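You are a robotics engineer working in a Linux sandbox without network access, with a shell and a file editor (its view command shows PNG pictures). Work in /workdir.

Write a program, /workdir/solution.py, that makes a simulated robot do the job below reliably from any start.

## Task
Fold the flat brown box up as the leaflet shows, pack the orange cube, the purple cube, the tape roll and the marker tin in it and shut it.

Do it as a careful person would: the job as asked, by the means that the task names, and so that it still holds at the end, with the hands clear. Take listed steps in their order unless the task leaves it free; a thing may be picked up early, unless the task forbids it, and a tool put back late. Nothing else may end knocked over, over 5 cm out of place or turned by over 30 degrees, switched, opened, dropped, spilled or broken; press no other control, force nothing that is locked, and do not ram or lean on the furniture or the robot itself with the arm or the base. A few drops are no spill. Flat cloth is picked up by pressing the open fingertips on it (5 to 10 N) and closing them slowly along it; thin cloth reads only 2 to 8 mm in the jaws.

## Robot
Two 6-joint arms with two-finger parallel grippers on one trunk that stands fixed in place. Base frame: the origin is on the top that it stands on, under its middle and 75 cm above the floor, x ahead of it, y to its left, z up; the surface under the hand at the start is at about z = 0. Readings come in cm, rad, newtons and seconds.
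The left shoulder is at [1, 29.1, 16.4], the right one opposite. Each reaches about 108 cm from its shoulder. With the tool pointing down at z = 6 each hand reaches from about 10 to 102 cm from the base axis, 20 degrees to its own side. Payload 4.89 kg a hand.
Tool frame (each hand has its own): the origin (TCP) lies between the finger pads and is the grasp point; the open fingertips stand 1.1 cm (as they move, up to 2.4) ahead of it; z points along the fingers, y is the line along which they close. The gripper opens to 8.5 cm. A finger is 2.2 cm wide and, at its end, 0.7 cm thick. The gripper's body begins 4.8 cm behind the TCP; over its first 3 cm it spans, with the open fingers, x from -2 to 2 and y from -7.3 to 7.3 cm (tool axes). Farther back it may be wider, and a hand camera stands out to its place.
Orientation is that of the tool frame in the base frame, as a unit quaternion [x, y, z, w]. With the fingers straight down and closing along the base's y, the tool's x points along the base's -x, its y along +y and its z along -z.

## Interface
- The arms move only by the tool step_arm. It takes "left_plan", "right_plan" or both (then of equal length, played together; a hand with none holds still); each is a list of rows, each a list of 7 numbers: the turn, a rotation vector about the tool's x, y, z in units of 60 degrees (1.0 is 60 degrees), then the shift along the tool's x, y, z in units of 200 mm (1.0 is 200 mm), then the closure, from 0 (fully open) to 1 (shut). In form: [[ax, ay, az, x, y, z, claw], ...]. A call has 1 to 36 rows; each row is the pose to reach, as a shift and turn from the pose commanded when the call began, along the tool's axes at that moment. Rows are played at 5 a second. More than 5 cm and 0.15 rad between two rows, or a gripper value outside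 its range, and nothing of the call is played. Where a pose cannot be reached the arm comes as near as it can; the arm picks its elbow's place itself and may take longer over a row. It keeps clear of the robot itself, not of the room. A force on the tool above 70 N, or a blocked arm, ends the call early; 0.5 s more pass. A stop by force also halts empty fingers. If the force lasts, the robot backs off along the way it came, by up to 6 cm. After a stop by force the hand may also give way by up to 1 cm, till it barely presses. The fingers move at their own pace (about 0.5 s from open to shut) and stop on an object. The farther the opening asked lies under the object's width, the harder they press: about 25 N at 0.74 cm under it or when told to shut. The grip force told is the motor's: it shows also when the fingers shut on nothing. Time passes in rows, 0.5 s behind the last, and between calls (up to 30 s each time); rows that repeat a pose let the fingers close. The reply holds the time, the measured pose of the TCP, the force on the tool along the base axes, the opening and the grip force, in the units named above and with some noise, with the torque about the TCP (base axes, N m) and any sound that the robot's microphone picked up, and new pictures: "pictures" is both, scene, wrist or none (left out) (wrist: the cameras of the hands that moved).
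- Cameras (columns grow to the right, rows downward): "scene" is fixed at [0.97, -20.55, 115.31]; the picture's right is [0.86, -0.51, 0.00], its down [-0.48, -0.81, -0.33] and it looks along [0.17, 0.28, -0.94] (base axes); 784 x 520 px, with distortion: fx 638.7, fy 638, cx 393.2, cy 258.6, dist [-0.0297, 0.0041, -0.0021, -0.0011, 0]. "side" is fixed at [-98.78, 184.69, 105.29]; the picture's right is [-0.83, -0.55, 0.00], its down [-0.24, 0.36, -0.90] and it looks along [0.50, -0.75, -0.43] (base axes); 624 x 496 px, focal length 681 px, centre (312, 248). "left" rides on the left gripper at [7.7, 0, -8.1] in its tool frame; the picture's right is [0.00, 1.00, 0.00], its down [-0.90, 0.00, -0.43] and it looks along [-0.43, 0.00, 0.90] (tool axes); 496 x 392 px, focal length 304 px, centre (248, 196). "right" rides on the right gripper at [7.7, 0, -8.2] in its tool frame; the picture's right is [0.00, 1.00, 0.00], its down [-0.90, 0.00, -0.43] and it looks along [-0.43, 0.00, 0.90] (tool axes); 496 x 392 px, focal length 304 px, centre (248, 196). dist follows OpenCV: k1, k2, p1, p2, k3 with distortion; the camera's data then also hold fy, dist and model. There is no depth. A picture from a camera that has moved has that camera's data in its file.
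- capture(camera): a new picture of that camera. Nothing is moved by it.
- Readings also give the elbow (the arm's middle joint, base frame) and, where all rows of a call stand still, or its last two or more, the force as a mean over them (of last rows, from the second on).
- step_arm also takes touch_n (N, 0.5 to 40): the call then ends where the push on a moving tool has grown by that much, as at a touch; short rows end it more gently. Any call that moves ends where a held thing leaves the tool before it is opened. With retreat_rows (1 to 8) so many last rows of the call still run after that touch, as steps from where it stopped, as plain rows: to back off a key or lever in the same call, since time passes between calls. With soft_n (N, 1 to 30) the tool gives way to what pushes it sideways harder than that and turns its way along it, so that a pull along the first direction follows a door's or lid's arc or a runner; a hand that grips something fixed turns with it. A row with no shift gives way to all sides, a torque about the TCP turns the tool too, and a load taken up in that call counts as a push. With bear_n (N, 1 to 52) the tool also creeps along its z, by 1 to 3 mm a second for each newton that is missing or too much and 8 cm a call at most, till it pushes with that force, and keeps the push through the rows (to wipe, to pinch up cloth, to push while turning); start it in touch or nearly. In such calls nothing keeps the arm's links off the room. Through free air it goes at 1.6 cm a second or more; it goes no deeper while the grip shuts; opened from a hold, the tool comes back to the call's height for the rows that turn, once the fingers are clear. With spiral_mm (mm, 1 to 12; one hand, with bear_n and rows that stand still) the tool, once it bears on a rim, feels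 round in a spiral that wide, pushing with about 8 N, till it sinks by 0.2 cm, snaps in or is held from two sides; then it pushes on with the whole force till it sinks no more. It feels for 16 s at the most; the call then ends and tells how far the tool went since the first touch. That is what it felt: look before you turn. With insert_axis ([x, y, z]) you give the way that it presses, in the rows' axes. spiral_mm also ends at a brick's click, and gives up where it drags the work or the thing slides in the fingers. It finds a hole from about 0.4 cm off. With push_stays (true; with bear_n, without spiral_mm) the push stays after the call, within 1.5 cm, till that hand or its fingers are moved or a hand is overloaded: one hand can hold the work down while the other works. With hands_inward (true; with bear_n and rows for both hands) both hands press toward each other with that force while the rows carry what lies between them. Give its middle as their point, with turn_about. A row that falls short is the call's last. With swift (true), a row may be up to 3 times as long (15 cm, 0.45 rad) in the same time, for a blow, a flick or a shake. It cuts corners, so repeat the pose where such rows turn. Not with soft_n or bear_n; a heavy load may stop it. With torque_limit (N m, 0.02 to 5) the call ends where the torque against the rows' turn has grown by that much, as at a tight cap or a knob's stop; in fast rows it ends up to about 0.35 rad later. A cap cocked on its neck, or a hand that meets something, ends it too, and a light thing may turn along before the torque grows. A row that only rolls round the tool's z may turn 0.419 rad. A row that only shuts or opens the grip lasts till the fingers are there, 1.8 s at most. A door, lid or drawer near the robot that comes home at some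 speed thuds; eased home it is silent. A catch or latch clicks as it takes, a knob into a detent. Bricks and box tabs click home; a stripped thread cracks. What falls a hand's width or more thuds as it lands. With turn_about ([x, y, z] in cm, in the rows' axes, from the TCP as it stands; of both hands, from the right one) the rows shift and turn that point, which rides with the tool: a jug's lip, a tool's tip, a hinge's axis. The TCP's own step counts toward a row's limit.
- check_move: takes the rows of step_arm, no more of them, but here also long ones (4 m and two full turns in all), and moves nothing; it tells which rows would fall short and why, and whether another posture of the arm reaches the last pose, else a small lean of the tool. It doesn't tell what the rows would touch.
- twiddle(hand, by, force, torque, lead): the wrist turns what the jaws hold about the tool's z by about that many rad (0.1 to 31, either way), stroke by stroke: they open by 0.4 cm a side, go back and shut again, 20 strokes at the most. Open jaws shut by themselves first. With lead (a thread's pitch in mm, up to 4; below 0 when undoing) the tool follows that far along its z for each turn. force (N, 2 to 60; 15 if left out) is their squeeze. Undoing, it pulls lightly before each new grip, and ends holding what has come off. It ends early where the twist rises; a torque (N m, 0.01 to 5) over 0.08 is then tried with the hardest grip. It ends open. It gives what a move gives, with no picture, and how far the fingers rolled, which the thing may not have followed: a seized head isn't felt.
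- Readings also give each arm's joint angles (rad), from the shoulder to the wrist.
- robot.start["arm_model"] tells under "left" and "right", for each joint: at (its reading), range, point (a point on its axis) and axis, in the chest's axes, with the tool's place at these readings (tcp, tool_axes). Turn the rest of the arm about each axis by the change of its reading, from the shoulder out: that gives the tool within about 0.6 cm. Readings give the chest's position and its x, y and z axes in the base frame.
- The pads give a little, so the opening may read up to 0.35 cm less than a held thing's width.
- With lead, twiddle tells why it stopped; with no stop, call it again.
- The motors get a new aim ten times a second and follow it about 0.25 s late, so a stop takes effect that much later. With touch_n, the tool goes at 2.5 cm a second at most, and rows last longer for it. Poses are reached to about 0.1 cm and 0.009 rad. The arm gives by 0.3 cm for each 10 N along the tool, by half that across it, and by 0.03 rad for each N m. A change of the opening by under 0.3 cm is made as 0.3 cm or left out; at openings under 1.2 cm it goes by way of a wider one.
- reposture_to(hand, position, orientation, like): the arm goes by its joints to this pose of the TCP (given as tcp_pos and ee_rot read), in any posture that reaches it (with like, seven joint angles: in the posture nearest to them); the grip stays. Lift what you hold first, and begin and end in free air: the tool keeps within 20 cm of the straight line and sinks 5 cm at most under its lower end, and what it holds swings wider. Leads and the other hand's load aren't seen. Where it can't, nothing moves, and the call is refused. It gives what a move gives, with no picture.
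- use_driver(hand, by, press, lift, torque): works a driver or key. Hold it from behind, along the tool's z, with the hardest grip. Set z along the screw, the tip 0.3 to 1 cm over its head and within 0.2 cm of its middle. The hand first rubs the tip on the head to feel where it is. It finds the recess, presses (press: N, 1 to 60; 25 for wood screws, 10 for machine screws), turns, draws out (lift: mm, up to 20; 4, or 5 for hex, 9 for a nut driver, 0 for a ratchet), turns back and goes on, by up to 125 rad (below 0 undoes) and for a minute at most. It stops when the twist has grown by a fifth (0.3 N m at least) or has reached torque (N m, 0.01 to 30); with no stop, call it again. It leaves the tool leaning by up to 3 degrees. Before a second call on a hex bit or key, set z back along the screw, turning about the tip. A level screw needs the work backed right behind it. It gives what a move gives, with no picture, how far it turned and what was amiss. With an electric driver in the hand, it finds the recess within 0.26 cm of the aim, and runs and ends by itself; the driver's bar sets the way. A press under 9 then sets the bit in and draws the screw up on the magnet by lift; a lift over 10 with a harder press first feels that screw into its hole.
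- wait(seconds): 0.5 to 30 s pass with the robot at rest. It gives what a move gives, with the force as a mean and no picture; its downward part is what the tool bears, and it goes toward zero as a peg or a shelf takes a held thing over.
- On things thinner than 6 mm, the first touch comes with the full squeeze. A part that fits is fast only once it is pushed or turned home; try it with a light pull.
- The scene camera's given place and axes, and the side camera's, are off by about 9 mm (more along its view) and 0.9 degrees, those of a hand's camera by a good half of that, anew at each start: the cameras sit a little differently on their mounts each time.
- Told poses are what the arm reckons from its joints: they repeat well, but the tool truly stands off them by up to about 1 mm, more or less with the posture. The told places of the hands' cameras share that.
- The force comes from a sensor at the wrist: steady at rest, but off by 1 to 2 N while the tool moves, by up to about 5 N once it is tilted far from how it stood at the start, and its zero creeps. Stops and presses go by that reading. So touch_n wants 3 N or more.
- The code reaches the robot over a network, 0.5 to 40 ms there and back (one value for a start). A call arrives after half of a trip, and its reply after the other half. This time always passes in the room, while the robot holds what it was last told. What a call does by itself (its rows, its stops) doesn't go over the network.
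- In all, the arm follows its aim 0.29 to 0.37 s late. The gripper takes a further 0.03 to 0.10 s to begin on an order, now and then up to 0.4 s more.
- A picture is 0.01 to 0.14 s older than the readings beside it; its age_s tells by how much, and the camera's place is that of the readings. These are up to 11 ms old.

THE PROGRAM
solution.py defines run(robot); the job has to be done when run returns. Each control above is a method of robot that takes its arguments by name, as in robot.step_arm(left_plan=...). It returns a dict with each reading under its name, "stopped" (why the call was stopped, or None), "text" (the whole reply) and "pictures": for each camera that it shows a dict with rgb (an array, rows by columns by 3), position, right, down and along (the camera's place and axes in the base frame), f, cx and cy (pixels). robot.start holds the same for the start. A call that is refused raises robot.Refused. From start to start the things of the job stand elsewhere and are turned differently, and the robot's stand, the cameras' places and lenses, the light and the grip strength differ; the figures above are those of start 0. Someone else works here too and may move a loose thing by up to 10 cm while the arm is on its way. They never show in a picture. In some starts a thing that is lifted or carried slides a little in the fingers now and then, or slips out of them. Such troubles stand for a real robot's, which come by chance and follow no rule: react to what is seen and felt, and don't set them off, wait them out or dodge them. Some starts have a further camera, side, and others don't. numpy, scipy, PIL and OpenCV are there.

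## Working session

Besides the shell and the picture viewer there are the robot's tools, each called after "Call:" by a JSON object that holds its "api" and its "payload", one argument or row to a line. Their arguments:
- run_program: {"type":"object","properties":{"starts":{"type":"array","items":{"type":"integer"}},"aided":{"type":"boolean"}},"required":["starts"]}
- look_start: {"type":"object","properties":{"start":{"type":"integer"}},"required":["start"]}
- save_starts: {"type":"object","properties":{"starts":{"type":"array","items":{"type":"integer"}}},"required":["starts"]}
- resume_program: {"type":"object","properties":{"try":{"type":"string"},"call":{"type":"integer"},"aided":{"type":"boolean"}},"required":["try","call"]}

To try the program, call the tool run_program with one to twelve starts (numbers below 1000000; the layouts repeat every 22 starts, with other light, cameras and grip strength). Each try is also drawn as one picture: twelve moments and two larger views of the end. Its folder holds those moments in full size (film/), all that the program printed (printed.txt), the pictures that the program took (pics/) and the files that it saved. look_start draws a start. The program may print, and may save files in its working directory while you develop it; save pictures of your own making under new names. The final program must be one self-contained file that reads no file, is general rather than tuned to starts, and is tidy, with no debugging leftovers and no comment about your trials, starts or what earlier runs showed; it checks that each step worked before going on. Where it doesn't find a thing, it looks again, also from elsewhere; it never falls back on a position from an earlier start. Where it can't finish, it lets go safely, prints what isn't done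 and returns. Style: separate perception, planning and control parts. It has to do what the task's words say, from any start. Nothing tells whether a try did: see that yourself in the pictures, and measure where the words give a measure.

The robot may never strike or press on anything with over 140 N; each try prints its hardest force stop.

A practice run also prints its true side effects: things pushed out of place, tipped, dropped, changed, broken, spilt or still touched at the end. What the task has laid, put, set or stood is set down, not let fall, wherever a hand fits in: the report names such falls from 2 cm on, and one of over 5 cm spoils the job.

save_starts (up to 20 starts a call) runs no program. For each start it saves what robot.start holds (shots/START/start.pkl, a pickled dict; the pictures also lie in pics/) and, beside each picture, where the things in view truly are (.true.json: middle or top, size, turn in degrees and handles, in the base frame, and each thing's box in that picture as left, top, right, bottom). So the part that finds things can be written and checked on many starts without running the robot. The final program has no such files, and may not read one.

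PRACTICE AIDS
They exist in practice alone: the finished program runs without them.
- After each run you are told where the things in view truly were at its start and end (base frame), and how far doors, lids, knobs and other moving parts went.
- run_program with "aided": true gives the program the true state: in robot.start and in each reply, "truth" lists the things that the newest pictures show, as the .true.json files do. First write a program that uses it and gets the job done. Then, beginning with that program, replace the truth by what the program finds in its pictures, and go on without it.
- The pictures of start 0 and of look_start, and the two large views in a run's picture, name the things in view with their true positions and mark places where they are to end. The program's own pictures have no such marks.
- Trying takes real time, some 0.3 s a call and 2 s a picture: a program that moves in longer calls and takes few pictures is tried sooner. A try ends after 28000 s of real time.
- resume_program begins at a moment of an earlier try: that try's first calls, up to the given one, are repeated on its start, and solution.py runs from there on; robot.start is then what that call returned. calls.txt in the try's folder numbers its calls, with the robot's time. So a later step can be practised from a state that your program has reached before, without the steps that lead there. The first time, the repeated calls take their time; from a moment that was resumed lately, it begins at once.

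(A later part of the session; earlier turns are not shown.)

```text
start 3: the program ran to its end; ended at 1497 s after 657 calls; force stops 0; side effects: none; picture: runs/106_start3/film.png
truly, at the start (base frame, cm): flat brown box middle [7.5, -21.3, 0.2], turned 28.0 degrees; orange cube middle [9.4, -75.4, 2.1], turned -179.0 degrees; flat brown box inside top [7.4, -21.1, 0.3], turned 28.0 degrees; purple cube middle [0.1, -74.4, 2.1], turned 169.0 degrees; tape roll middle [10.6, -65.0, 1.4], turned 174.0 degrees; marker tin middle [1.2, -63.9, 1.9], turned 174.0 degrees; test lamp switch middle [41.7, -86.1, 3.0], turned to 7.0 degrees (shut -7.0, open 7.0); violet test lamp middle [43.6, -83.6, 4.2], turned 142.0 degrees; flat box leaflet middle [40.3, -17.3, 13.3], turned -96.0 degrees; tracker power switch middle [44.5, -100.0, 5.1], turned to -7.0 degrees (shut -7.0, open 7.0); small white box middle [48.1, 10.1, 3.4], turned -90.0 degrees; goods tray middle [5.4, -69.4, 0.7], turned 174.0 degrees; log key middle [44.5, -105.0, 4.8], slid to -0.0 (shut 0.0, open 0.5); calibration key middle [44.5, -110.0, 4.8], slid to -0.0 (shut 0.0, open 0.5); mailer box lid middle [74.0, -39.7, 7.5], turned to -0.0 degrees (shut 0.0, open 125.0); blue marker box middle [66.5, -92.0, 3.4], turned -102.0 degrees
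truly, at the end (base frame, cm): flat brown box middle [18.0, -10.2, 0.2], turned 1.0 degrees; orange cube middle [14.1, -6.6, 2.0], turned -133.0 degrees; flat brown box inside top [18.0, -10.1, 0.3], turned 1.0 degrees; purple cube middle [21.7, -6.4, 2.0], turned 122.0 degrees; tape roll middle [21.8, -13.8, 1.3], turned -12.0 degrees; marker tin middle [14.3, -13.8, 1.8], turned 17.0 degrees; flat brown box lid flap middle [18.1, -17.5, 10.6], turned to 103.0 degrees (shut 90.0, open 0.0); flat brown box wall top middle [18.2, -19.8, 5.2], turned to 87.6 degrees (shut 90.0, open 0.0); flat brown box front wall middle [18.2, -20.2, 2.7], turned to 89.4 degrees (shut 90.0, open 0.0); flat brown box inner wall middle [18.2, -19.5, 2.7], turned to 91.6 degrees (shut 90.0, open 0.0); flat box leaflet middle [40.0, -19.5, 13.3], turned -97.0 degrees; flat brown box right lid wing middle [27.0, -9.4, 7.2], turned to 87.5 degrees (shut 90.0, open 0.0); flat brown box lid middle [17.9, -8.5, 8.9], turned to 71.7 degrees (shut 90.0, open 0.0); flat brown box right side middle [27.4, -10.0, 2.7], turned to 89.4 degrees (shut 90.0, open 0.0); flat brown box left lid wing middle [9.0, -9.8, 7.2], turned to 88.4 degrees (shut 90.0, open 0.0); flat brown box left side middle [8.5, -10.5, 2.7], turned to 89.4 degrees (shut 90.0, open 0.0)
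truly, parts that move: test lamp switch turns from -7 (shut) to 7 (open) degrees: 7 at the start, 7 to 7 on the way, 7 at the end; tracker power switch turns from -7 (shut) to 7 (open) degrees: -7 at the start, -7 to -7 on the way, -7 at the end; log key slides from 0 (shut) to 5 (open) mm: -0 at the start, -0 to -0 on the way, -0 at the end; calibration key slides from 0 (shut) to 5 (open) mm: -0 at the start, -0 to -0 on the way, -0 at the end; mailer box lid turns from 0 (shut) to 125 (open) degrees: -0 at the start, -0 to -0 on the way, -0 at the end; record key slides from 0 (shut) to 5 (open) mm: -0 at the start, -0 to -0 on the way, -0 at the end; table scale tare button slides from 0 (shut) to 2 (open) mm: -0 at the start, -0 to -0 on the way, -0 at the end; flat brown box right front ear turns from 90 (shut) to 0 (open) degrees: -0 at the start, -24.7 to 145.6 on the way, 89.6 at the end
RETRY the purple cube is not between the fingers
Stopped, because shut: it does not stay folded. Not done: shut the box
real 2119.9584720134735

start 4: the program ran to its end; ended at 1345 s after 554 calls; force stops 0; side effects: none; picture: runs/106_start4/film.png
truly, at the start (base frame, cm): flat brown box middle [14.8, 20.1, 0.2], turned 6.0 degrees; orange cube middle [22.8, -24.4, 2.1], turned 152.0 degrees; flat brown box inside top [14.8, 20.3, 0.3], turned 6.0 degrees; purple cube middle [15.1, -19.0, 2.1], turned 140.0 degrees; tape roll middle [28.8, -15.8, 1.4], turned 145.0 degrees; marker tin middle [21.1, -10.4, 1.9], turned 145.0 degrees; flat box leaflet middle [45.1, 23.4, 13.3], turned -87.0 degrees; violet test lamp middle [48.6, -38.6, 4.2], turned 142.0 degrees; test lamp switch middle [46.7, -41.1, 3.0], turned to 7.0 degrees (shut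 -7.0, open 7.0); blue marker box middle [71.5, -47.0, 3.4], turned -102.0 degrees; mailer box lid middle [79.0, 5.3, 7.5], turned to -0.0 degrees (shut 0.0, open 125.0); tracker power switch middle [49.5, -55.0, 5.1], turned to -7.0 degrees (shut -7.0, open 7.0); flat brown box right front ear middle [27.9, 8.9, 0.2], turned to -0.0 degrees (shut 90.0, open 0.0); log key middle [49.5, -60.0, 4.8], slid to -0.0 (shut 0.0, open 0.5); flat brown box right side middle [26.7, 21.4, 0.2], turned to 0.0 degrees (shut 90.0, open 0.0); large mailer box middle [82.2, 5.2, 4.1], turned -91.0 degrees
truly, at the end (base frame, cm): flat brown box middle [18.0, 17.4, 0.2], turned 61.0 degrees; orange cube middle [19.4, 12.4, 2.0], turned -73.0 degrees; flat brown box inside top [17.9, 17.5, 0.3], turned 61.0 degrees; purple cube middle [22.9, 19.0, 2.0], turned -75.0 degrees; tape roll middle [12.8, 15.7, 1.3], turned 48.0 degrees; marker tin middle [16.5, 22.5, 1.8], turned 72.0 degrees; flat brown box wall top middle [26.4, 12.8, 5.2], turned to 87.8 degrees (shut 90.0, open 0.0); flat brown box left front ear middle [23.3, 7.2, 2.6], turned to 89.6 degrees (shut 90.0, open 0.0); flat brown box front wall middle [26.7, 12.6, 2.7], turned to 89.4 degrees (shut 90.0, open 0.0); flat brown box lid flap middle [25.2, 13.4, 3.4], turned to 103.1 degrees (shut 90.0, open 0.0); flat brown box inner wall middle [26.1, 13.0, 2.7], turned to 91.4 degrees (shut 90.0, open 0.0); flat brown box right front ear middle [29.5, 18.5, 2.7], turned to 89.6 degrees (shut 90.0, open 0.0); flat brown box left lid wing middle [13.3, 9.7, 3.3], turned to 88.3 degrees (shut 90.0, open 0.0); flat brown box left side middle [13.5, 9.2, 2.7], turned to 91.4 degrees (shut 90.0, open 0.0); flat brown box lid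 middle [17.4, 17.8, 5.3], turned to 91.8 degrees (shut 90.0, open 0.0); flat brown box right lid wing middle [22.0, 25.5, 3.3], turned to 88.6 degrees (shut 90.0, open 0.0)
truly, parts that move: test lamp switch turns from -7 (shut) to 7 (open) degrees: 7 at the start, 7 to 7 on the way, 7 at the end; mailer box lid turns from 0 (shut) to 125 (open) degrees: -0 at the start, -0 to -0 on the way, -0 at the end; tracker power switch turns from -7 (shut) to 7 (open) degrees: -7 at the start, -7 to -7 on the way, -7 at the end; flat brown box right front ear turns from 90 (shut) to 0 (open) degrees: -0 at the start, -20 to 145.1 on the way, 89.6 at the end; log key slides from 0 (shut) to 5 (open) mm: -0 at the start, -0 to -0 on the way, -0 at the end; flat brown box right side turns from 90 (shut) to 0 (open) degrees: 0 at the start, 0 to 143.4 on the way, 89.7 at the end; calibration key slides from 0 (shut) to 5 (open) mm: -0 at the start, -0 to -0 on the way, -0 at the end; flat brown box right back ear turns from 90 (shut) to 0 (open) degrees: 0 at the start, -20 to 147.1 on the way, 89.4 at the end
RETRY the fingers do not pass the orange cube
   KEY 456 the left forearm leant on something, up to 6 N 
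   KEY 458 the left forearm leant on something, up to 6 N 
The box is folded, packed and shut.
real 1891.7066214084625

start 5: the program ran to its end; ended at 729 s after 302 calls; force stops 1, the hardest at 70 N; side effects: none; picture: runs/106_start5/film.png
truly, at the start (base frame, cm): flat brown box middle [12.0, 17.7, 0.2], turned -13.0 degrees; orange cube middle [17.5, -17.6, 2.1], turned 7.0 degrees; flat brown box inside top [12.0, 17.9, 0.3], turned -13.0 degrees; purple cube middle [26.9, -17.6, 2.1], turned -5.0 degrees; tape roll middle [17.4, -28.1, 1.4], turned 0.0 degrees; marker tin middle [26.8, -28.1, 1.9], turned 0.0 degrees; flat box leaflet middle [51.5, 14.0, 13.3], turned -88.0 degrees; violet test lamp middle [48.6, -43.6, 4.2], turned 142.0 degrees; test lamp switch middle [46.7, -46.1, 3.0], turned to 7.0 degrees (shut -7.0, open 7.0); mailer box lid middle [79.0, 0.3, 7.5], turned to -0.0 degrees (shut 0.0, open 125.0); tracker power switch middle [49.5, -60.0, 5.1], turned to -7.0 degrees (shut -7.0, open 7.0); blue marker box middle [71.5, -52.0, 3.4], turned -102.0 degrees; large mailer box middle [82.2, 0.2, 4.1], turned -91.0 degrees
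truly, at the end (base frame, cm): flat brown box middle [-33.3, -0.8, -69.1], turned 167.0 degrees; orange cube middle [17.5, -17.6, 2.1], turned 7.0 degrees; purple cube middle [26.9, -17.6, 2.1], turned -5.0 degrees; tape roll middle [17.4, -28.1, 1.4], turned 0.0 degrees; marker tin middle [26.8, -28.1, 1.9], turned 0.0 degrees
truly, parts that move: test lamp switch turns from -7 (shut) to 7 (open) degrees: 7 at the start, 7 to 7 on the way, 7 at the end; mailer box lid turns from 0 (shut) to 125 (open) degrees: -0 at the start, -0 to -0 on the way, -0 at the end; tracker power switch turns from -7 (shut) to 7 (open) degrees: -7 at the start, -7 to -7 on the way, -7 at the end; flat brown box right back ear turns from 90 (shut) to 0 (open) degrees: 0 at the start, -21.9 to 148 on the way, 85.2 at the end; flat brown box right side turns from 90 (shut) to 0 (open) degrees: 0 at the start, 0 to 144.1 on the way, 87.3 at the end; flat brown box right lid wing turns from 90 (shut) to 0 (open) degrees: 0 at the start, 0 to 0 on the way, 0 at the end; flat brown box back wall turns from 90 (shut) to 0 (open) degrees: -0 at the start, -7 to 1.2 on the way, -7 at the end; flat brown box lid flap turns from 90 (shut) to 0 (open) degrees: 0 at the start, 0 to 0 on the way, 0 at the end
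RETRY the left hand's move ended early (stopped in row 2 (right hand): the force on the tool passed its limit at 70 N (the readings are from after the stop)
   KEY 294 the left upper arm leant on something, up to 16 N 
Stopped, because the box is not seen as it should be. Not done: fold the box's walls; fold its lid; pack the goods; shut the box
real 1140.3574540615082

start 7: the program ran to its end; ended at 1528 s after 673 calls; force stops 0; side effects: none; picture: runs/106_start7/film.png
truly, at the start (base frame, cm): flat brown box middle [8.7, -21.5, 0.2], turned -16.0 degrees; orange cube middle [5.0, -70.9, 2.1], turned 72.0 degrees; flat brown box inside top [8.7, -21.3, 0.3], turned -16.0 degrees; purple cube middle [9.0, -62.4, 2.1], turned 60.0 degrees; tape roll middle [14.4, -75.4, 1.4], turned 65.0 degrees; marker tin middle [18.5, -66.9, 1.9], turned 65.0 degrees; violet test lamp middle [43.6, -83.6, 4.2], turned 142.0 degrees; test lamp switch middle [41.7, -86.1, 3.0], turned to 7.0 degrees (shut -7.0, open 7.0); flat box leaflet middle [44.6, -21.9, 13.3], turned -72.0 degrees; small white box middle [48.1, 10.1, 3.4], turned -90.0 degrees; flat brown box right lid wing middle [26.1, -0.9, 0.2], turned to 0.0 degrees (shut 90.0, open 0.0); flat brown box right back ear middle [23.6, -13.0, 0.2], turned to 0.0 degrees (shut 90.0, open 0.0); tracker power switch middle [44.5, -100.0, 5.1], turned to -7.0 degrees (shut -7.0, open 7.0); flat brown box lid middle [15.6, 1.9, 0.2], turned to 0.0 degrees (shut 90.0, open 0.0); blue marker box middle [66.5, -92.0, 3.4], turned -102.0 degrees; goods tray middle [11.9, -69.0, 0.7], turned 65.0 degrees
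truly, at the end (base frame, cm): flat brown box middle [16.8, -3.3, 0.2], turned -14.0 degrees; orange cube middle [12.2, -6.1, 2.0], turned 32.0 degrees; purple cube middle [19.7, -7.9, 2.0], turned -163.0 degrees; tape roll middle [21.3, -0.7, 1.3], turned 176.0 degrees; marker tin middle [13.9, 1.2, 1.8], turned -23.0 degrees; flat brown box lid flap middle [15.1, -10.4, 10.4], turned to 103.0 degrees (shut 90.0, open 0.0); flat brown box wall top middle [14.5, -12.6, 5.2], turned to 88.2 degrees (shut 90.0, open 0.0); flat brown box right front ear middle [20.8, -14.1, 2.7], turned to 89.6 degrees (shut 90.0, open 0.0); flat brown box front wall middle [14.4, -12.9, 2.7], turned to 89.4 degrees (shut 90.0, open 0.0); flat brown box inner wall middle [14.6, -12.2, 2.7], turned to 91.0 degrees (shut 90.0, open 0.0); flat brown box right lid wing middle [25.7, -4.9, 7.1], turned to 87.5 degrees (shut 90.0, open 0.0); flat brown box lid middle [17.2, -1.7, 8.8], turned to 72.2 degrees (shut 90.0, open 0.0); flat brown box left front ear middle [8.2, -11.0, 2.7], turned to 89.6 degrees (shut 90.0, open 0.0); flat brown box right side middle [26.0, -5.5, 2.7], turned to 89.5 degrees (shut 90.0, open 0.0); flat brown box left lid wing middle [8.2, -0.5, 7.1], turned to 88.7 degrees (shut 90.0, open 0.0); flat brown box left side middle [7.7, -1.0, 2.7], turned to 89.5 degrees (shut 90.0, open 0.0)
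truly, parts that move: test lamp switch turns from -7 (shut) to 7 (open) degrees: 7 at the start, 7 to 7 on the way, 7 at the end; flat brown box right lid wing turns from 90 (shut) to 0 (open) degrees: 0 at the start, 0 to 139.2 on the way, 87.5 at the end; flat brown box right back ear turns from 90 (shut) to 0 (open) degrees: 0 at the start, -22.2 to 145.7 on the way, 89.2 at the end; tracker power switch turns from -7 (shut) to 7 (open) degrees: -7 at the start, -7 to -7 on the way, -7 at the end; flat brown box lid turns from 90 (shut) to 0 (open) degrees: 0 at the start, -1.4 to 116.6 on the way, 72.2 at the end; log key slides from 0 (shut) to 5 (open) mm: -0 at the start, -0 to -0 on the way, -0 at the end; table scale tare button slides from 0 (shut) to 2 (open) mm: -0 at the start, -0 to -0 on the way, -0 at the end; flat brown box lid flap turns from 90 (shut) to 0 (open) degrees: 0 at the start, -1 to 172 on the way, 103 at the end
RETRY the marker tin is not between the fingers
Stopped, because shut: it does not stay folded. Not done: shut the box
real 2141.857016801834

start 8: the program ran to its end; ended at 1465 s after 600 calls; force stops 1, the hardest at 70 N; side effects: none; picture: runs/106_start8/film.png
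truly, at the start (base frame, cm): flat brown box middle [10.9, 21.5, 0.2], turned -23.0 degrees; orange cube middle [1.5, -16.3, 2.1], turned 23.0 degrees; flat brown box inside top [11.0, 21.6, 0.3], turned -23.0 degrees; purple cube middle [10.6, -13.7, 2.1], turned 11.0 degrees; marker tin middle [13.5, -23.8, 1.9], turned 16.0 degrees; test lamp switch middle [41.7, -41.1, 3.0], turned to 7.0 degrees (shut -7.0, open 7.0); violet test lamp middle [43.6, -38.6, 4.2], turned 142.0 degrees; tracker power switch middle [44.5, -55.0, 5.1], turned to -7.0 degrees (shut -7.0, open 7.0); flat box leaflet middle [47.3, 18.7, 13.3], turned -84.0 degrees; log key middle [44.5, -60.0, 4.8], slid to -0.0 (shut 0.0, open 0.5); blue marker box middle [66.5, -47.0, 3.4], turned -102.0 degrees; mailer box lid middle [74.0, 5.3, 7.5], turned to -0.0 degrees (shut 0.0, open 125.0); large mailer box middle [77.2, 5.2, 4.1], turned -91.0 degrees
truly, at the end (base frame, cm): flat brown box middle [32.2, -19.6, 0.2], turned 20.0 degrees; orange cube middle [30.7, -19.1, 2.0], turned 78.0 degrees; flat brown box inside top [32.2, -19.4, 0.3], turned 20.0 degrees; purple cube middle [34.4, -15.1, 2.0], turned 35.0 degrees; tape roll middle [29.7, -24.1, 1.3], turned 34.0 degrees; marker tin middle [37.0, -21.8, 1.8], turned -9.0 degrees; flat brown box lid flap middle [21.5, 9.5, 9.9], turned to 103.6 degrees (shut 90.0, open 0.0); flat brown box right lid wing middle [33.1, 5.4, 6.5], turned to 75.3 degrees (shut 90.0, open 0.0); flat brown box lid middle [24.1, 2.5, 4.6], turned to 13.2 degrees (shut 90.0, open 0.0); flat box leaflet middle [47.8, 19.2, 13.3], turned -82.0 degrees; flat brown box left lid wing middle [15.8, -1.0, 6.6], turned to 88.6 degrees (shut 90.0, open 0.0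); flat brown box left back ear middle [22.5, -12.6, 2.7], turned to 83.0 degrees (shut 90.0, open 0.0); flat brown box right back ear middle [35.0, -7.9, 2.7], turned to 82.1 degrees (shut 90.0, open 0.0); flat brown box back wall middle [27.9, -7.9, 0.6], turned to 9.6 degrees (shut 90.0, open 0.0); flat brown box left side middle [23.4, -22.8, 2.7], turned to 89.2 degrees (shut 90.0, open 0.0); flat brown box wall top middle [35.5, -28.6, 5.2], turned to 87.6 degrees (shut 90.0, open 0.0)
truly, parts that move: test lamp switch turns from -7 (shut) to 7 (open) degrees: 7 at the start, 7 to 7 on the way, 7 at the end; tracker power switch turns from -7 (shut) to 7 (open) degrees: -7 at the start, -7 to -7 on the way, -7 at the end; log key slides from 0 (shut) to 5 (open) mm: -0 at the start, -0 to -0 on the way, -0 at the end; mailer box lid turns from 0 (shut) to 125 (open) degrees: -0 at the start, -0 to -0 on the way, -0 at the end; flat brown box right back ear turns from 90 (shut) to 0 (open) degrees: 0 at the start, -23 to 145.7 on the way, 82.1 at the end; flat brown box right side turns from 90 (shut) to 0 (open) degrees: 0 at the start, 0 to 144.5 on the way, 89.6 at the end; flat brown box right lid wing turns from 90 (shut) to 0 (open) degrees: 0 at the start, 0 to 139.8 on the way, 75.3 at the end; flat brown box back wall turns from 90 (shut) to 0 (open) degrees: -0 at the start, -1.9 to 78.9 on the way, 9.6 at the end
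RETRY the right hand's move ended early (stopped in row 4 (left hand): the force on the tool passed its limit at 70 N (the readings are from after the stop)
RETRY there is no place with room for the right wing
   KEY 342 the left forearm leant on something, up to 5 N 
   KEY 343 the left forearm leant on something, up to 17 N 
   KEY 344 the left forearm leant on something, up to 16 N 
   KEY 345 the left forearm leant on something, up to 12 N 
   KEY 346 the left forearm leant on something, up to 4 N 
   KEY 354 the left forearm leant on something, up to 5 N 
RETRY the right hand's move ended early (stopped in row 17 (right hand): the held thing left the tool; the commanded pose is now the measured one)
RETRY the left hand has no free way to its work
RETRY the lid is caught
RETRY the lid is caught
RETRY the lid is caught
Stopped, because shut: the lid is caught. Not done: shut the box
real 2261.7175209522247

start 9: the program ran to its end; ended at 1178 s after 478 calls; force stops 0; side effects: none; picture: runs/106_start9/film.png
truly, at the start (base frame, cm): flat brown box middle [10.7, 21.8, 0.2], turned -11.0 degrees; orange cube middle [-0.6, -24.9, 2.1], turned 85.0 degrees; flat brown box inside top [10.7, 22.0, 0.3], turned -11.0 degrees; purple cube middle [1.3, -15.7, 2.1], turned 73.0 degrees; tape roll middle [9.7, -27.0, 1.4], turned 78.0 degrees; marker tin middle [11.6, -17.8, 1.9], turned 78.0 degrees; mailer box lid middle [74.0, 0.3, 7.5], turned to -0.0 degrees (shut 0.0, open 125.0); tracker power switch middle [44.5, -60.0, 5.1], turned to -7.0 degrees (shut -7.0, open 7.0); large mailer box middle [77.2, 0.2, 4.1], turned -91.0 degrees; log key middle [44.5, -65.0, 4.8], slid to -0.0 (shut 0.0, open 0.5); flat box leaflet middle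 [40.9, 11.4, 13.3], turned -97.0 degrees; calibration key middle [44.5, -70.0, 4.8], slid to -0.0 (shut 0.0, open 0.5); blue marker box middle [66.5, -52.0, 3.4], turned -102.0 degrees; record key middle [44.5, -75.0, 4.8], slid to -0.0 (shut 0.0, open 0.5); test lamp switch middle [41.7, -46.1, 3.0], turned to 7.0 degrees (shut -7.0, open 7.0); violet test lamp middle [43.6, -43.6, 4.2], turned 142.0 degrees
truly, at the end (base frame, cm): flat brown box middle [17.1, 3.9, 0.2], turned 0.0 degrees; orange cube middle [13.7, 0.4, 2.0], turned 45.0 degrees; flat brown box inside top [17.0, 4.1, 0.3], turned 0.0 degrees; purple cube middle [21.0, 0.3, 2.0], turned -135.0 degrees; tape roll middle [20.9, 7.8, 1.3], turned -3.0 degrees; marker tin middle [13.3, 7.6, 1.8], turned -78.0 degrees; flat brown box lid flap middle [16.9, 25.8, 19.9], turned to 104.1 degrees (shut 90.0, open 0.0); flat brown box left lid wing middle [8.0, 21.2, 12.6], turned to 88.7 degrees (shut 90.0, open 0.0); flat brown box lid middle [17.0, 22.7, 11.3], turned to 17.7 degrees (shut 90.0, open 0.0); flat brown box right lid wing middle [26.3, 21.3, 12.6], turned to 77.8 degrees (shut 90.0, open 0.0); flat brown box left back ear middle [10.4, 13.7, 2.7], turned to 85.5 degrees (shut 90.0, open 0.0); flat brown box left side middle [7.6, 3.9, 2.7], turned to 89.5 degrees (shut 90.0, open 0.0); flat brown box back wall middle [17.0, 15.8, 1.8], turned to 39.8 degrees (shut 90.0, open 0.0); flat brown box wall top middle [17.1, -5.7, 5.1], turned to 92.3 degrees (shut 90.0, open 0.0); flat brown box right back ear middle [23.6, 13.7, 2.7], turned to 86.0 degrees (shut 90.0, open 0.0); flat brown box left front ear middle [10.6, -5.7, 2.7], turned to 89.6 degrees (shut 90.0, open 0.0)
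truly, parts that move: mailer box lid turns from 0 (shut) to 125 (open) degrees: -0 at the start, -0 to -0 on the way, -0 at the end; tracker power switch turns from -7 (shut) to 7 (open) degrees: -7 at the start, -7 to -7 on the way, -7 at the end; log key slides from 0 (shut) to 5 (open) mm: -0 at the start, -0 to -0 on the way, -0 at the end; calibration key slides from 0 (shut) to 5 (open) mm: -0 at the start, -0 to -0 on the way, -0 at the end; record key slides from 0 (shut) to 5 (open) mm: -0 at the start, -0 to -0 on the way, -0 at the end; test lamp switch turns from -7 (shut) to 7 (open) degrees: 7 at the start, 7 to 7 on the way, 7 at the end; flat brown box right back ear turns from 90 (shut) to 0 (open) degrees: 0 at the start, -21.7 to 151.7 on the way, 86 at the end; flat brown box right side turns from 90 (shut) to 0 (open) degrees: 0 at the start, 0 to 144 on the way, 89.9 at the end
   KEY 402 the right wrist leant on something, up to 88 N 
RETRY the right hand's move ended early (stopped in row 35 (right hand): the arm was blocked (hand on something outside); the commanded pose is now the meas
RETRY the left hand has no free way to its work
RETRY the left hand has no free way to its work
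RETRY the left hand has no free way to its work
RETRY the left hand has no free way to its work
Stopped, because shut: the left hand has no free way to its work. Not done: shut the box
real 1767.5922410488129

start 11: the program ran to its end; ended at 1090 s after 477 calls; force stops 1, the hardest at 70 N; side effects: none; picture: runs/106_start11/film.png
truly, at the start (base frame, cm): flat brown box middle [9.6, -22.1, 0.2], turned 10.0 degrees; orange cube middle [13.2, -61.8, 2.1], turned -40.0 degrees; flat brown box inside top [9.6, -22.0, 0.3], turned 10.0 degrees; purple cube middle [19.5, -68.7, 2.1], turned -52.0 degrees; tape roll middle [5.4, -68.9, 1.4], turned -47.0 degrees; marker tin middle [11.8, -75.8, 1.9], turned -47.0 degrees; flat box leaflet middle [49.2, -23.0, 13.3], turned -90.0 degrees; small white box middle [48.1, 10.1, 3.4], turned -90.0 degrees; mailer box lid middle [74.0, -39.7, 7.5], turned to -0.0 degrees (shut 0.0, open 125.0); violet test lamp middle [43.6, -83.6, 4.2], turned 142.0 degrees; flat brown box right back ear middle [19.1, -7.8, 0.2], turned to 0.0 degrees (shut 90.0, open 0.0); large mailer box middle [77.2, -39.8, 4.1], turned -91.0 degrees; flat brown box right side middle [21.3, -20.0, 0.2], turned to 0.0 degrees (shut 90.0, open 0.0); test lamp switch middle [41.7, -86.1, 3.0], turned to 7.0 degrees (shut -7.0, open 7.0); flat brown box right lid wing middle [15.9, 4.1, 0.2], turned to 0.0 degrees (shut 90.0, open 0.0); flat brown box right front ear middle [23.5, -32.3, 0.2], turned to -0.0 degrees (shut 90.0, open 0.0)
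truly, at the end (base frame, cm): flat brown box middle [18.9, -11.1, 0.2], turned -10.0 degrees; flat brown box inside top [18.9, -10.9, 0.3], turned -10.0 degrees; tape roll middle [15.8, -6.8, 1.3], turned 157.0 degrees; marker tin middle [23.4, -8.1, 1.8], turned 66.0 degrees; flat brown box right front ear middle [23.6, -21.7, 2.7], turned to 89.6 degrees (shut 90.0, open 0.0); flat brown box wall top middle [17.2, -20.5, 5.2], turned to 89.8 degrees (shut 90.0, open 0.0); flat brown box front wall middle [17.1, -20.8, 2.7], turned to 89.4 degrees (shut 90.0, open 0.0); flat brown box inner wall middle [17.2, -20.1, 2.7], turned to 89.4 degrees (shut 90.0, open 0.0); flat brown box lid flap middle [17.4, -19.3, 2.4], turned to 103.3 degrees (shut 90.0, open 0.0); flat brown box left front ear middle [10.8, -19.3, 2.7], turned to 89.6 degrees (shut 90.0, open 0.0); flat brown box right side middle [28.1, -12.7, 2.7], turned to 89.6 degrees (shut 90.0, open 0.0); flat brown box right lid wing middle [27.8, -12.5, 2.8], turned to 87.9 degrees (shut 90.0, open 0.0); flat brown box lid middle [19.0, -10.6, 4.8], turned to 91.8 degrees (shut 90.0, open 0.0); flat brown box left lid wing middle [10.0, -9.3, 2.8], turned to 87.9 degrees (shut 90.0, open 0.0); flat brown box left side middle [9.6, -9.4, 2.7], turned to 89.5 degrees (shut 90.0, open 0.0); flat brown box right back ear middle [27.1, -2.8, 2.7], turned to 89.9 degrees (shut 90.0, open 0.0)
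truly, parts that move: mailer box lid turns from 0 (shut) to 125 (open) degrees: -0 at the start, -0 to -0 on the way, -0 at the end; flat brown box right back ear turns from 90 (shut) to 0 (open) degrees: 0 at the start, -19.3 to 151.3 on the way, 89.9 at the end; flat brown box right side turns from 90 (shut) to 0 (open) degrees: 0 at the start, 0 to 143.1 on the way, 89.6 at the end; test lamp switch turns from -7 (shut) to 7 (open) degrees: 7 at the start, 7 to 7 on the way, 7 at the end; flat brown box right lid wing turns from 90 (shut) to 0 (open) degrees: 0 at the start, 0 to 136.1 on the way, 87.9 at the end; flat brown box right front ear turns from 90 (shut) to 0 (open) degrees: -0 at the start, -19.3 to 144.3 on the way, 89.6 at the end; table scale tare button slides from 0 (shut) to 2 (open) mm: -0 at the start, -0 to -0 on the way, -0 at the end; flat brown box back wall turns from 90 (shut) to 0 (open) degrees: -0 at the start, -0.4 to 90.5 on the way, 90.5 at the end
RETRY the right hand's move ended early (stopped in row 4 (left hand): the force on the tool passed its limit at 70 N (the readings are from after the stop)
The box is folded, packed and shut.
real 1662.4941968917847

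start 15: the program ran to its end; ended at 1281 s after 530 calls; force stops 0; side effects: none; picture: runs/106_start15/film.png
truly, at the start (base frame, cm): flat brown box middle [11.8, 20.0, 0.2], turned 13.0 degrees; orange cube middle [17.8, -19.5, 2.1], turned 16.0 degrees; flat brown box inside top [11.7, 20.2, 0.3], turned 13.0 degrees; purple cube middle [27.1, -18.0, 2.1], turned 4.0 degrees; tape roll middle [19.4, -29.9, 1.4], turned 9.0 degrees; marker tin middle [28.7, -28.4, 1.9], turned 9.0 degrees; flat box leaflet middle [41.2, 19.2, 13.3], turned -104.0 degrees; blue marker box middle [66.5, -47.0, 3.4], turned -102.0 degrees; tracker power switch middle [44.5, -55.0, 5.1], turned to -7.0 degrees (shut -7.0, open 7.0); mailer box lid middle [74.0, 5.3, 7.5], turned to -0.0 degrees (shut 0.0, open 125.0); violet test lamp middle [43.6, -38.6, 4.2], turned 142.0 degrees; test lamp switch middle [41.7, -41.1, 3.0], turned to 7.0 degrees (shut -7.0, open 7.0); log key middle [44.5, -60.0, 4.8], slid to -0.0 (shut 0.0, open 0.5); calibration key middle [44.5, -65.0, 4.8], slid to -0.0 (shut 0.0, open 0.5); large mailer box middle [77.2, 5.2, 4.1], turned -91.0 degrees; record key middle [44.5, -70.0, 4.8], slid to -0.0 (shut 0.0, open 0.5)
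truly, at the end (base frame, cm): flat brown box middle [15.6, 1.5, 0.2], turned 9.0 degrees; orange cube middle [17.8, -19.5, 2.1], turned 16.0 degrees; flat brown box inside top [15.6, 1.6, 0.3], turned 9.0 degrees; purple cube middle [27.1, -18.0, 2.1], turned 4.0 degrees; tape roll middle [19.4, -29.9, 1.4], turned 9.0 degrees; marker tin middle [28.7, -28.4, 1.9], turned 9.0 degrees; flat brown box wall top middle [17.1, -8.0, 5.2], turned to 80.5 degrees (shut 90.0, open 0.0); flat brown box lid flap middle [12.7, 19.9, 20.8], turned to 104.3 degrees (shut 90.0, open 0.0); flat brown box inner wall middle [17.1, -7.6, 2.8], turned to 98.5 degrees (shut 90.0, open 0.0); flat brown box front wall middle [17.2, -8.3, 2.7], turned to 89.5 degrees (shut 90.0, open 0.0); flat brown box right front ear middle [23.6, -7.0, 2.7], turned to 89.6 degrees (shut 90.0, open 0.0); flat brown box left lid wing middle [3.9, 15.5, 12.8], turned to 78.6 degrees (shut 90.0, open 0.0); flat brown box right side middle [25.0, 3.0, 2.7], turned to 88.7 degrees (shut 90.0, open 0.0); flat brown box left side middle [6.3, 0.0, 2.7], turned to 88.7 degrees (shut 90.0, open 0.0); flat brown box lid middle [12.9, 18.6, 11.8], turned to 35.0 degrees (shut 90.0, open 0.0); flat brown box right back ear middle [20.6, 12.3, 2.7], turned to 83.7 degrees (shut 90.0, open 0.0)
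truly, parts that move: tracker power switch turns from -7 (shut) to 7 (open) degrees: -7 at the start, -7 to -7 on the way, -7 at the end; mailer box lid turns from 0 (shut) to 125 (open) degrees: -0 at the start, -0 to -0 on the way, -0 at the end; test lamp switch turns from -7 (shut) to 7 (open) degrees: 7 at the start, 7 to 7 on the way, 7 at the end; log key slides from 0 (shut) to 5 (open) mm: -0 at the start, -0 to -0 on the way, -0 at the end; calibration key slides from 0 (shut) to 5 (open) mm: -0 at the start, -0 to -0 on the way, -0 at the end; record key slides from 0 (shut) to 5 (open) mm: -0 at the start, -0 to -0 on the way, -0 at the end; flat brown box right side turns from 90 (shut) to 0 (open) degrees: 0 at the start, 0 to 142.3 on the way, 88.7 at the end; flat brown box right back ear turns from 90 (shut) to 0 (open) degrees: 0 at the start, -17 to 147.4 on the way, 83.7 at the end
RETRY the right hand did not reach its pose
RETRY there is no place with room for the right wing
RETRY there is no place with room for the right wing
RETRY there is no place with room for the right wing
RETRY there is no place with room for the right wing
Stopped, because right wing: there is no place with room for the right wing. Not done: fold its lid; pack the goods; shut the box
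real 1918.5118539333344

start 21: the program ran to its end; ended at 1259 s after 497 calls; force stops 0; side effects: none; picture: runs/106_start21/film.png
truly, at the start (base frame, cm): flat brown box middle [7.9, -20.7, 0.2], turned -19.0 degrees; orange cube middle [14.8, -75.0, 2.1], turned 176.0 degrees; flat brown box inside top [8.0, -20.6, 0.3], turned -19.0 degrees; purple cube middle [5.5, -73.2, 2.1], turned 164.0 degrees; tape roll middle [16.8, -64.7, 1.4], turned 169.0 degrees; marker tin middle [7.5, -62.9, 1.9], turned 169.0 degrees; flat box leaflet middle [39.8, -16.9, 13.3], turned -94.0 degrees; small white box middle [48.1, 10.1, 3.4], turned -90.0 degrees; flat brown box right lid wing middle [26.4, -1.1, 0.2], turned to 0.0 degrees (shut 90.0, open 0.0); test lamp switch middle [41.7, -86.1, 3.0], turned to 7.0 degrees (shut -7.0, open 7.0); violet test lamp middle [43.6, -83.6, 4.2], turned 142.0 degrees; flat brown box right back ear middle [23.3, -13.0, 0.2], turned to 0.0 degrees (shut 90.0, open 0.0); goods tray middle [11.2, -68.7, 0.7], turned 169.0 degrees; flat brown box lid middle [16.0, 2.2, 0.2], turned to 0.0 degrees (shut 90.0, open 0.0); tracker power switch middle [44.5, -100.0, 5.1], turned to -7.0 degrees (shut -7.0, open 7.0); flat brown box lid flap middle [19.8, 13.0, 0.2], turned to 0.0 degrees (shut 90.0, open 0.0)
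truly, at the end (base frame, cm): flat brown box middle [17.0, -6.0, 0.2], turned -4.0 degrees; orange cube middle [13.2, -9.4, 2.0], turned -139.0 degrees; flat brown box inside top [17.0, -5.9, 0.3], turned -4.0 degrees; purple cube middle [20.8, -10.0, 2.0], turned -139.0 degrees; tape roll middle [13.7, -2.2, 1.3], turned 161.0 degrees; marker tin middle [21.2, -2.5, 1.8], turned 86.0 degrees; flat brown box wall top middle [16.4, -15.6, 5.2], turned to 84.4 degrees (shut 90.0, open 0.0); flat brown box front wall middle [16.3, -16.0, 2.7], turned to 89.5 degrees (shut 90.0, open 0.0); flat brown box inner wall middle [16.4, -15.2, 2.8], turned to 94.8 degrees (shut 90.0, open 0.0); flat brown box lid flap middle [16.4, -14.4, 2.5], turned to 103.3 degrees (shut 90.0, open 0.0); flat brown box left front ear middle [9.9, -15.2, 2.7], turned to 89.6 degrees (shut 90.0, open 0.0); flat brown box right side middle [26.4, -6.7, 2.7], turned to 89.5 degrees (shut 90.0, open 0.0); flat brown box right lid wing middle [26.1, -6.5, 2.8], turned to 87.9 degrees (shut 90.0, open 0.0); flat brown box lid middle [17.1, -5.6, 4.8], turned to 91.8 degrees (shut 90.0, open 0.0); flat box leaflet middle [39.8, -16.9, 13.3], turned -94.0 degrees; flat brown box left lid wing middle [8.1, -5.2, 2.8], turned to 89.0 degrees (shut 90.0, open 0.0)
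truly, parts that move: flat brown box right lid wing turns from 90 (shut) to 0 (open) degrees: 0 at the start, 0 to 135.1 on the way, 87.9 at the end; test lamp switch turns from -7 (shut) to 7 (open) degrees: 7 at the start, 7 to 7 on the way, 7 at the end; flat brown box right back ear turns from 90 (shut) to 0 (open) degrees: 0 at the start, -22.4 to 147.5 on the way, 90 at the end; flat brown box lid turns from 90 (shut) to 0 (open) degrees: 0 at the start, -9.1 to 117.3 on the way, 91.8 at the end; tracker power switch turns from -7 (shut) to 7 (open) degrees: -7 at the start, -7 to -7 on the way, -7 at the end; flat brown box lid flap turns from 90 (shut) to 0 (open) degrees: 0 at the start, 0 to 172 on the way, 103.3 at the end; log key slides from 0 (shut) to 5 (open) mm: -0 at the start, -0 to -0 on the way, -0 at the end; table scale tare button slides from 0 (shut) to 2 (open) mm: -0 at the start, -0 to -0 on the way, -0 at the end
The box is folded, packed and shut.
real 1834.9363749027252
```

```bash
cd /workdir; for s in 3 7; do echo "=== $s"; grep -n "slack\|wing push\|deeper\|T wing" runs/106_start$s/debug.txt; sed -n '/^plan shut/,$p' runs/106_start$s/debug.txt | grep -v "^   push\|pattern\|press\|view" | cut -c1-150 | head -60; done
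```

```text
=== 3
183:slack right wing
212:      T wing Lwing=140.0 RBE=85.7 back=44.4 err=(-0.7, -0.2, -1, 0)
213:   deeper False 0.87 10.1
214:   wing push 9.3
216:      T wing Lwing=148.4 back=42.5 err=(-0.4, -0.2, 1, 1) lid=32.9
218:       10 1.3 0.87 4.1       22 2.9 0.91 6.3       33 5.0 1.06 7.5       44 8.9 1.25 7.6       56 13.9 1.37 9.6       72 9.0 1.29 10.1       90 0.0 0.91 10.2       144 0.0 0.87 5.5   wing push 5.0
220:      T wing Lwing=88.7 Rwing=136.9 back=39.9 err=(0.2, -1.1, 1, 0) lid=40.1
plan shut left 1.5 1.2 off 6.0 z [-0.3 -0.3 -0.9] t 1140
   confirm 0.83 0.86 79.0 0.26 0.1
      T confirm_box err=(0.0, 0.3, 0, 0)
   pin [ 6.1 -9.5  5.4] [ 0.   0.2 -1. ] [-2.5  0.  34.7]
      T push back=49.5 err=(0.0, 0.3, 0, 0) lid=30.6
      T push RBE=87.5 back=61.1 err=(0.0, 0.3, 0, 0) lid=20.6
      T push back=76.1 err=(0.0, 0.3, 0, 0) lid=18.4
      T push RBE=89.3 back=85.4 err=(0.0, 0.3, 0, 0) lid=21.5
      T push RBE=86.5 back=50.1 err=(0.0, 0.3, 0, 0) lid=27.3
      T push back=51.8 err=(0.0, 0.3, 0, 0)
      T push RBE=88.3 back=71.6 err=(0.0, 0.3, 0, 0) lid=33.9
      T push back=74.9 err=(0.0, 0.3, 0, 0) lid=40.2
      T push Rwing=98.1 err=(0.0, 0.3, 0, 0)
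      T push RBE=90.0 Rwing=100.2 back=90.5 err=(0.0, 0.3, 0, 2)
      T push Rwing=96.8 err=(0.0, 0.3, -1, 1) lid=50.0
      T push Rwing=87.2 err=(0.0, 0.3, -1, 0) lid=56.2
      T push err=(0.1, 0.2, -1, 0) lid=64.2
      T push err=(0.0, 0.2, -1, 0) lid=79.3
      T push err=(0.0, 0.2, -1, 0) lid=90.2
   shut [ 8.3 -5.2  4.5] F [-0.3  0.5  1. ] w 4.64 call 500
      T shut err=(0.0, 0.2, -1, 0) lid=91.8
   fit 1.0 0.94 78.5 {'back': 84, 'lid': 72}
     = find_box True call 506 log 102 ([18.0, -10.0], 1)
      T find_box err=(-0.0, -0.0, 0, 0) lid=71.6
plan shut left 1.5 1.2 off 6.0 z [-0.3 -0.3 -0.9] t 1234
   confirm 1.0 0.9 108.5 0.14 0.1
      T confirm_box back=84.9 err=(0.0, 0.1, 0, 0)
   pin [ 6.1 -9.4  5.4] [ 0.   0.2 -1. ] [-2.2  0.4 34.6]
      T push err=(0.0, 0.1, 0, 0)
      T push err=(0.0, 0.1, 0, 0)
      T push err=(0.0, 0.1, 0, 0)
      T push back=87.1 err=(0.0, 0.1, 0, 0) lid=62.8
      T push RBE=86.6 Rwing=80.2 back=50.6 err=(0.0, 0.1, 0, 0) lid=46.3
      T push err=(0.0, 0.1, 0, 0)
      T push back=65.6 err=(0.0, 0.1, 0, 0) lid=49.4
      T push back=69.3 err=(0.0, 0.1, 0, 0) lid=53.0
      T push RBE=88.3 Rwing=100.2 back=72.0 err=(0.0, 0.1, 0, 1) lid=50.4
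      T push RBE=90.0 back=90.5 err=(0.0, 0.2, 0, 2) lid=42.3
      T push Rwing=98.2 err=(0.0, 0.2, 0, 1) lid=51.4
      T push Rwing=87.3 back=85.5 err=(0.0, 0.2, 0, 0) lid=63.9
      T push back=87.3 err=(0.0, 0.2, 0, 0) lid=69.2
      T push err=(0.0, 0.2, 0, 0) lid=79.9
      T push err=(0.0, 0.2, 0, 0) lid=90.8
   shut [ 8.2 -5.2  4.5] F [-1.1  1.2  1.1] w 4.64 call 550
      T shut err=(0.0, 0.2, 0, 0)
   fit 1.0 0.94 76.0 {'back': 84, 'lid': 72}
     = find_box True call 556 log 121 ([18.0, -10.1], 1)
      T find_box err=(0.0, -0.0, 0, 0) lid=71.7
plan shut left 1.5 1.2 off 6.0 z [-0.3 -0.3 -0.9] t 1321
   confirm 1.0 0.9 108.5 0.12 0.1
      T confirm_box back=84.9 err=(0.0, 0.1, 0, 0)
   pin [ 6.1 -9.5  5.4] [ 0.   0.2 -1. ] [-3.   0.1 34.4]
      T push err=(0.0, 0.1, 0, 0)
      T push err=(0.0, 0.1, 0, 0)
      T push err=(0.0, 0.1, 0, 0)
      T push back=87.5 err=(0.0, 0.1, 0, 0) lid=62.9
      T push RBE=86.7 Rwing=80.2 back=50.8 err=(0.0, 0.1, 0, 0) lid=46.9
      T push err=(0.0, 0.1, 0, 0)
      T push back=65.2 err=(0.0, 0.1, 0, 0) lid=49.3
      T push back=69.0 err=(0.0, 0.1, 0, 0) lid=52.9
=== 7
185:slack right wing
214:       10 1.3 0.88 4.2       22 4.7 1.08 4.7       33 11.6 1.43 6.3       44 20.7 1.72 6.5       56 22.2 1.76 9.1       72 11.8 1.32 7.4       90 0.0 0.84 7.8       144 0.0 0.79 6.3   wing push 5.7
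216:      T wing LBE=85.4 RBE=85.4 Rwing=139.2 back=41.9 err=(0.5, 0.1, 0, 1) lid=33.1
220:      T wing Lwing=146.3 Rwing=81.6 err=(-0.3, -0.2, 0, 0) lid=35.2
221:   deeper False 0.79 11.9
222:   wing push 11.3
224:      T wing Lwing=148.9 back=40.2 err=(0.0, 0.0, 1, 1)
plan shut left 1.5 0.9 off 6.0 z [-0.3 -0.3 -0.9] t 1165
   confirm 0.8 0.82 90.0 0.03 0.1
      T confirm_box err=(-0.0, 0.2, 0, 0)
   pin [ 6.1 -9.5  5.4] [-0.3  0.3 -0.9] [-3.4 -2.2 34.8]
      T push back=49.8 err=(-0.1, 0.1, 0, 0) lid=32.4
      T push RBE=87.7 back=63.4 err=(-0.0, 0.2, 0, 0) lid=20.1
      T push back=79.2 err=(-0.1, 0.1, 0, 0) lid=21.7
      T push RBE=89.5 back=88.8 err=(-0.1, 0.1, 0, 0) lid=25.4
      T push RBE=86.5 back=49.6 err=(-0.0, 0.2, 0, 0) lid=29.1
      T push err=(-0.0, 0.2, 0, 0)
      T push RBE=88.3 back=71.5 err=(-0.0, 0.2, 0, 0) lid=37.1
      T push back=74.9 err=(-0.0, 0.2, 0, 0) lid=42.6
      T push Rwing=100.0 err=(-0.0, 0.2, 0, 0)
      T push RBE=90.0 Rwing=102.5 back=90.5 err=(-0.0, 0.2, 0, 0) lid=40.9
      T push err=(-0.0, 0.2, -1, 1) lid=50.9
      T push Rwing=87.2 back=88.5 err=(-0.0, 0.2, -1, 0) lid=59.2
      T push back=90.5 err=(-0.0, 0.2, 0, 0) lid=64.4
      T push err=(-0.0, 0.2, 0, 0) lid=79.2
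      T push err=(-0.0, 0.2, 0, 0) lid=90.0
   shut [ 8.2 -5.2  4.5] F [0.4 1.  2.6] w 4.55 call 516
      T shut err=(-0.0, 0.2, 0, 0) lid=91.8
   fit 0.99 0.97 96.0 {'back': 75, 'lid': 81}
     = find_box True call 522 log 102 ([16.7, -3.6], -15)
      T find_box err=(-0.0, -0.6, 0, 0) lid=71.9
plan shut left 1.5 0.9 off 6.0 z [-0.3 -0.3 -0.9] t 1261
   confirm 0.99 0.89 88.0 0.71 0.2
      T confirm_box back=84.9 err=(-0.1, 0.1, 1, 0)
   pin [ 6.1 -9.5  5.4] [-0.3  0.3 -0.9] [-2.6 -2.7 31.9]
      T push err=(-0.1, 0.1, 0, 0)
      T push err=(-0.1, 0.1, 0, 0)
      T push back=83.3 err=(-0.1, 0.1, 0, 0) lid=64.8
      T push back=88.2 err=(-0.1, 0.1, 0, 0) lid=59.5
      T push RBE=86.7 Rwing=81.7 back=50.9 err=(-0.2, 0.1, 0, 0) lid=47.3
      T push err=(-0.2, 0.1, 0, 0)
      T push back=65.5 err=(-0.2, 0.1, 0, 0) lid=49.6
      T push back=69.0 err=(-0.2, 0.1, 0, 0) lid=53.2
      T push RBE=88.4 Rwing=106.4 back=73.4 err=(-0.1, 0.1, 0, 1) lid=49.4
      T push RBE=90.0 back=90.5 err=(-0.1, 0.1, 0, 2) lid=42.8
      T push Rwing=104.7 err=(-0.1, 0.1, 0, 1) lid=51.9
      T push Rwing=87.3 back=83.7 err=(-0.1, 0.1, 0, 0) lid=65.7
      T push back=85.8 err=(-0.2, 0.2, 0, 0) lid=70.5
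      T push err=(-0.2, 0.3, 0, 0) lid=79.6
      T push err=(-0.2, 0.2, 0, 0) lid=90.5
   shut [ 8.3 -5.2  4.5] F [1.2 1.  2. ] w 4.55 call 566
      T shut err=(-0.2, 0.2, 0, 0)
   fit 1.0 0.97 81.0 {'back': 80, 'lid': 77}
     = find_box True call 572 log 121 ([16.8, -3.3], -15)
      T find_box err=(-0.1, -0.3, -1, 0) lid=72.3
plan shut left 1.5 0.9 off 6.0 z [-0.3 -0.3 -0.9] t 1349
   confirm 1.0 0.9 104.5 0.41 0.2
      T confirm_box err=(-0.2, 0.1, 0, 0)
   pin [ 6.1 -9.5  5.4] [-0.3  0.3 -0.9] [-3.5 -3.  34.7]
      T push back=83.8 err=(-0.2, 0.1, 0, 0)
      T push err=(-0.2, 0.1, 0, 0)
      T push err=(-0.2, 0.1, 0, 0) lid=65.5
      T push back=87.8 err=(-0.2, 0.1, 0, 0) lid=60.8
      T push RBE=86.7 Rwing=81.7 back=51.2 err=(-0.2, 0.1, 0, 0) lid=48.0
      T push err=(-0.2, 0.1, 0, 0)
      T push back=64.8 err=(-0.2, 0.1, 0, 0) lid=50.0
      T push back=68.7 err=(-0.2, 0.1, 0, 0) lid=53.4
```

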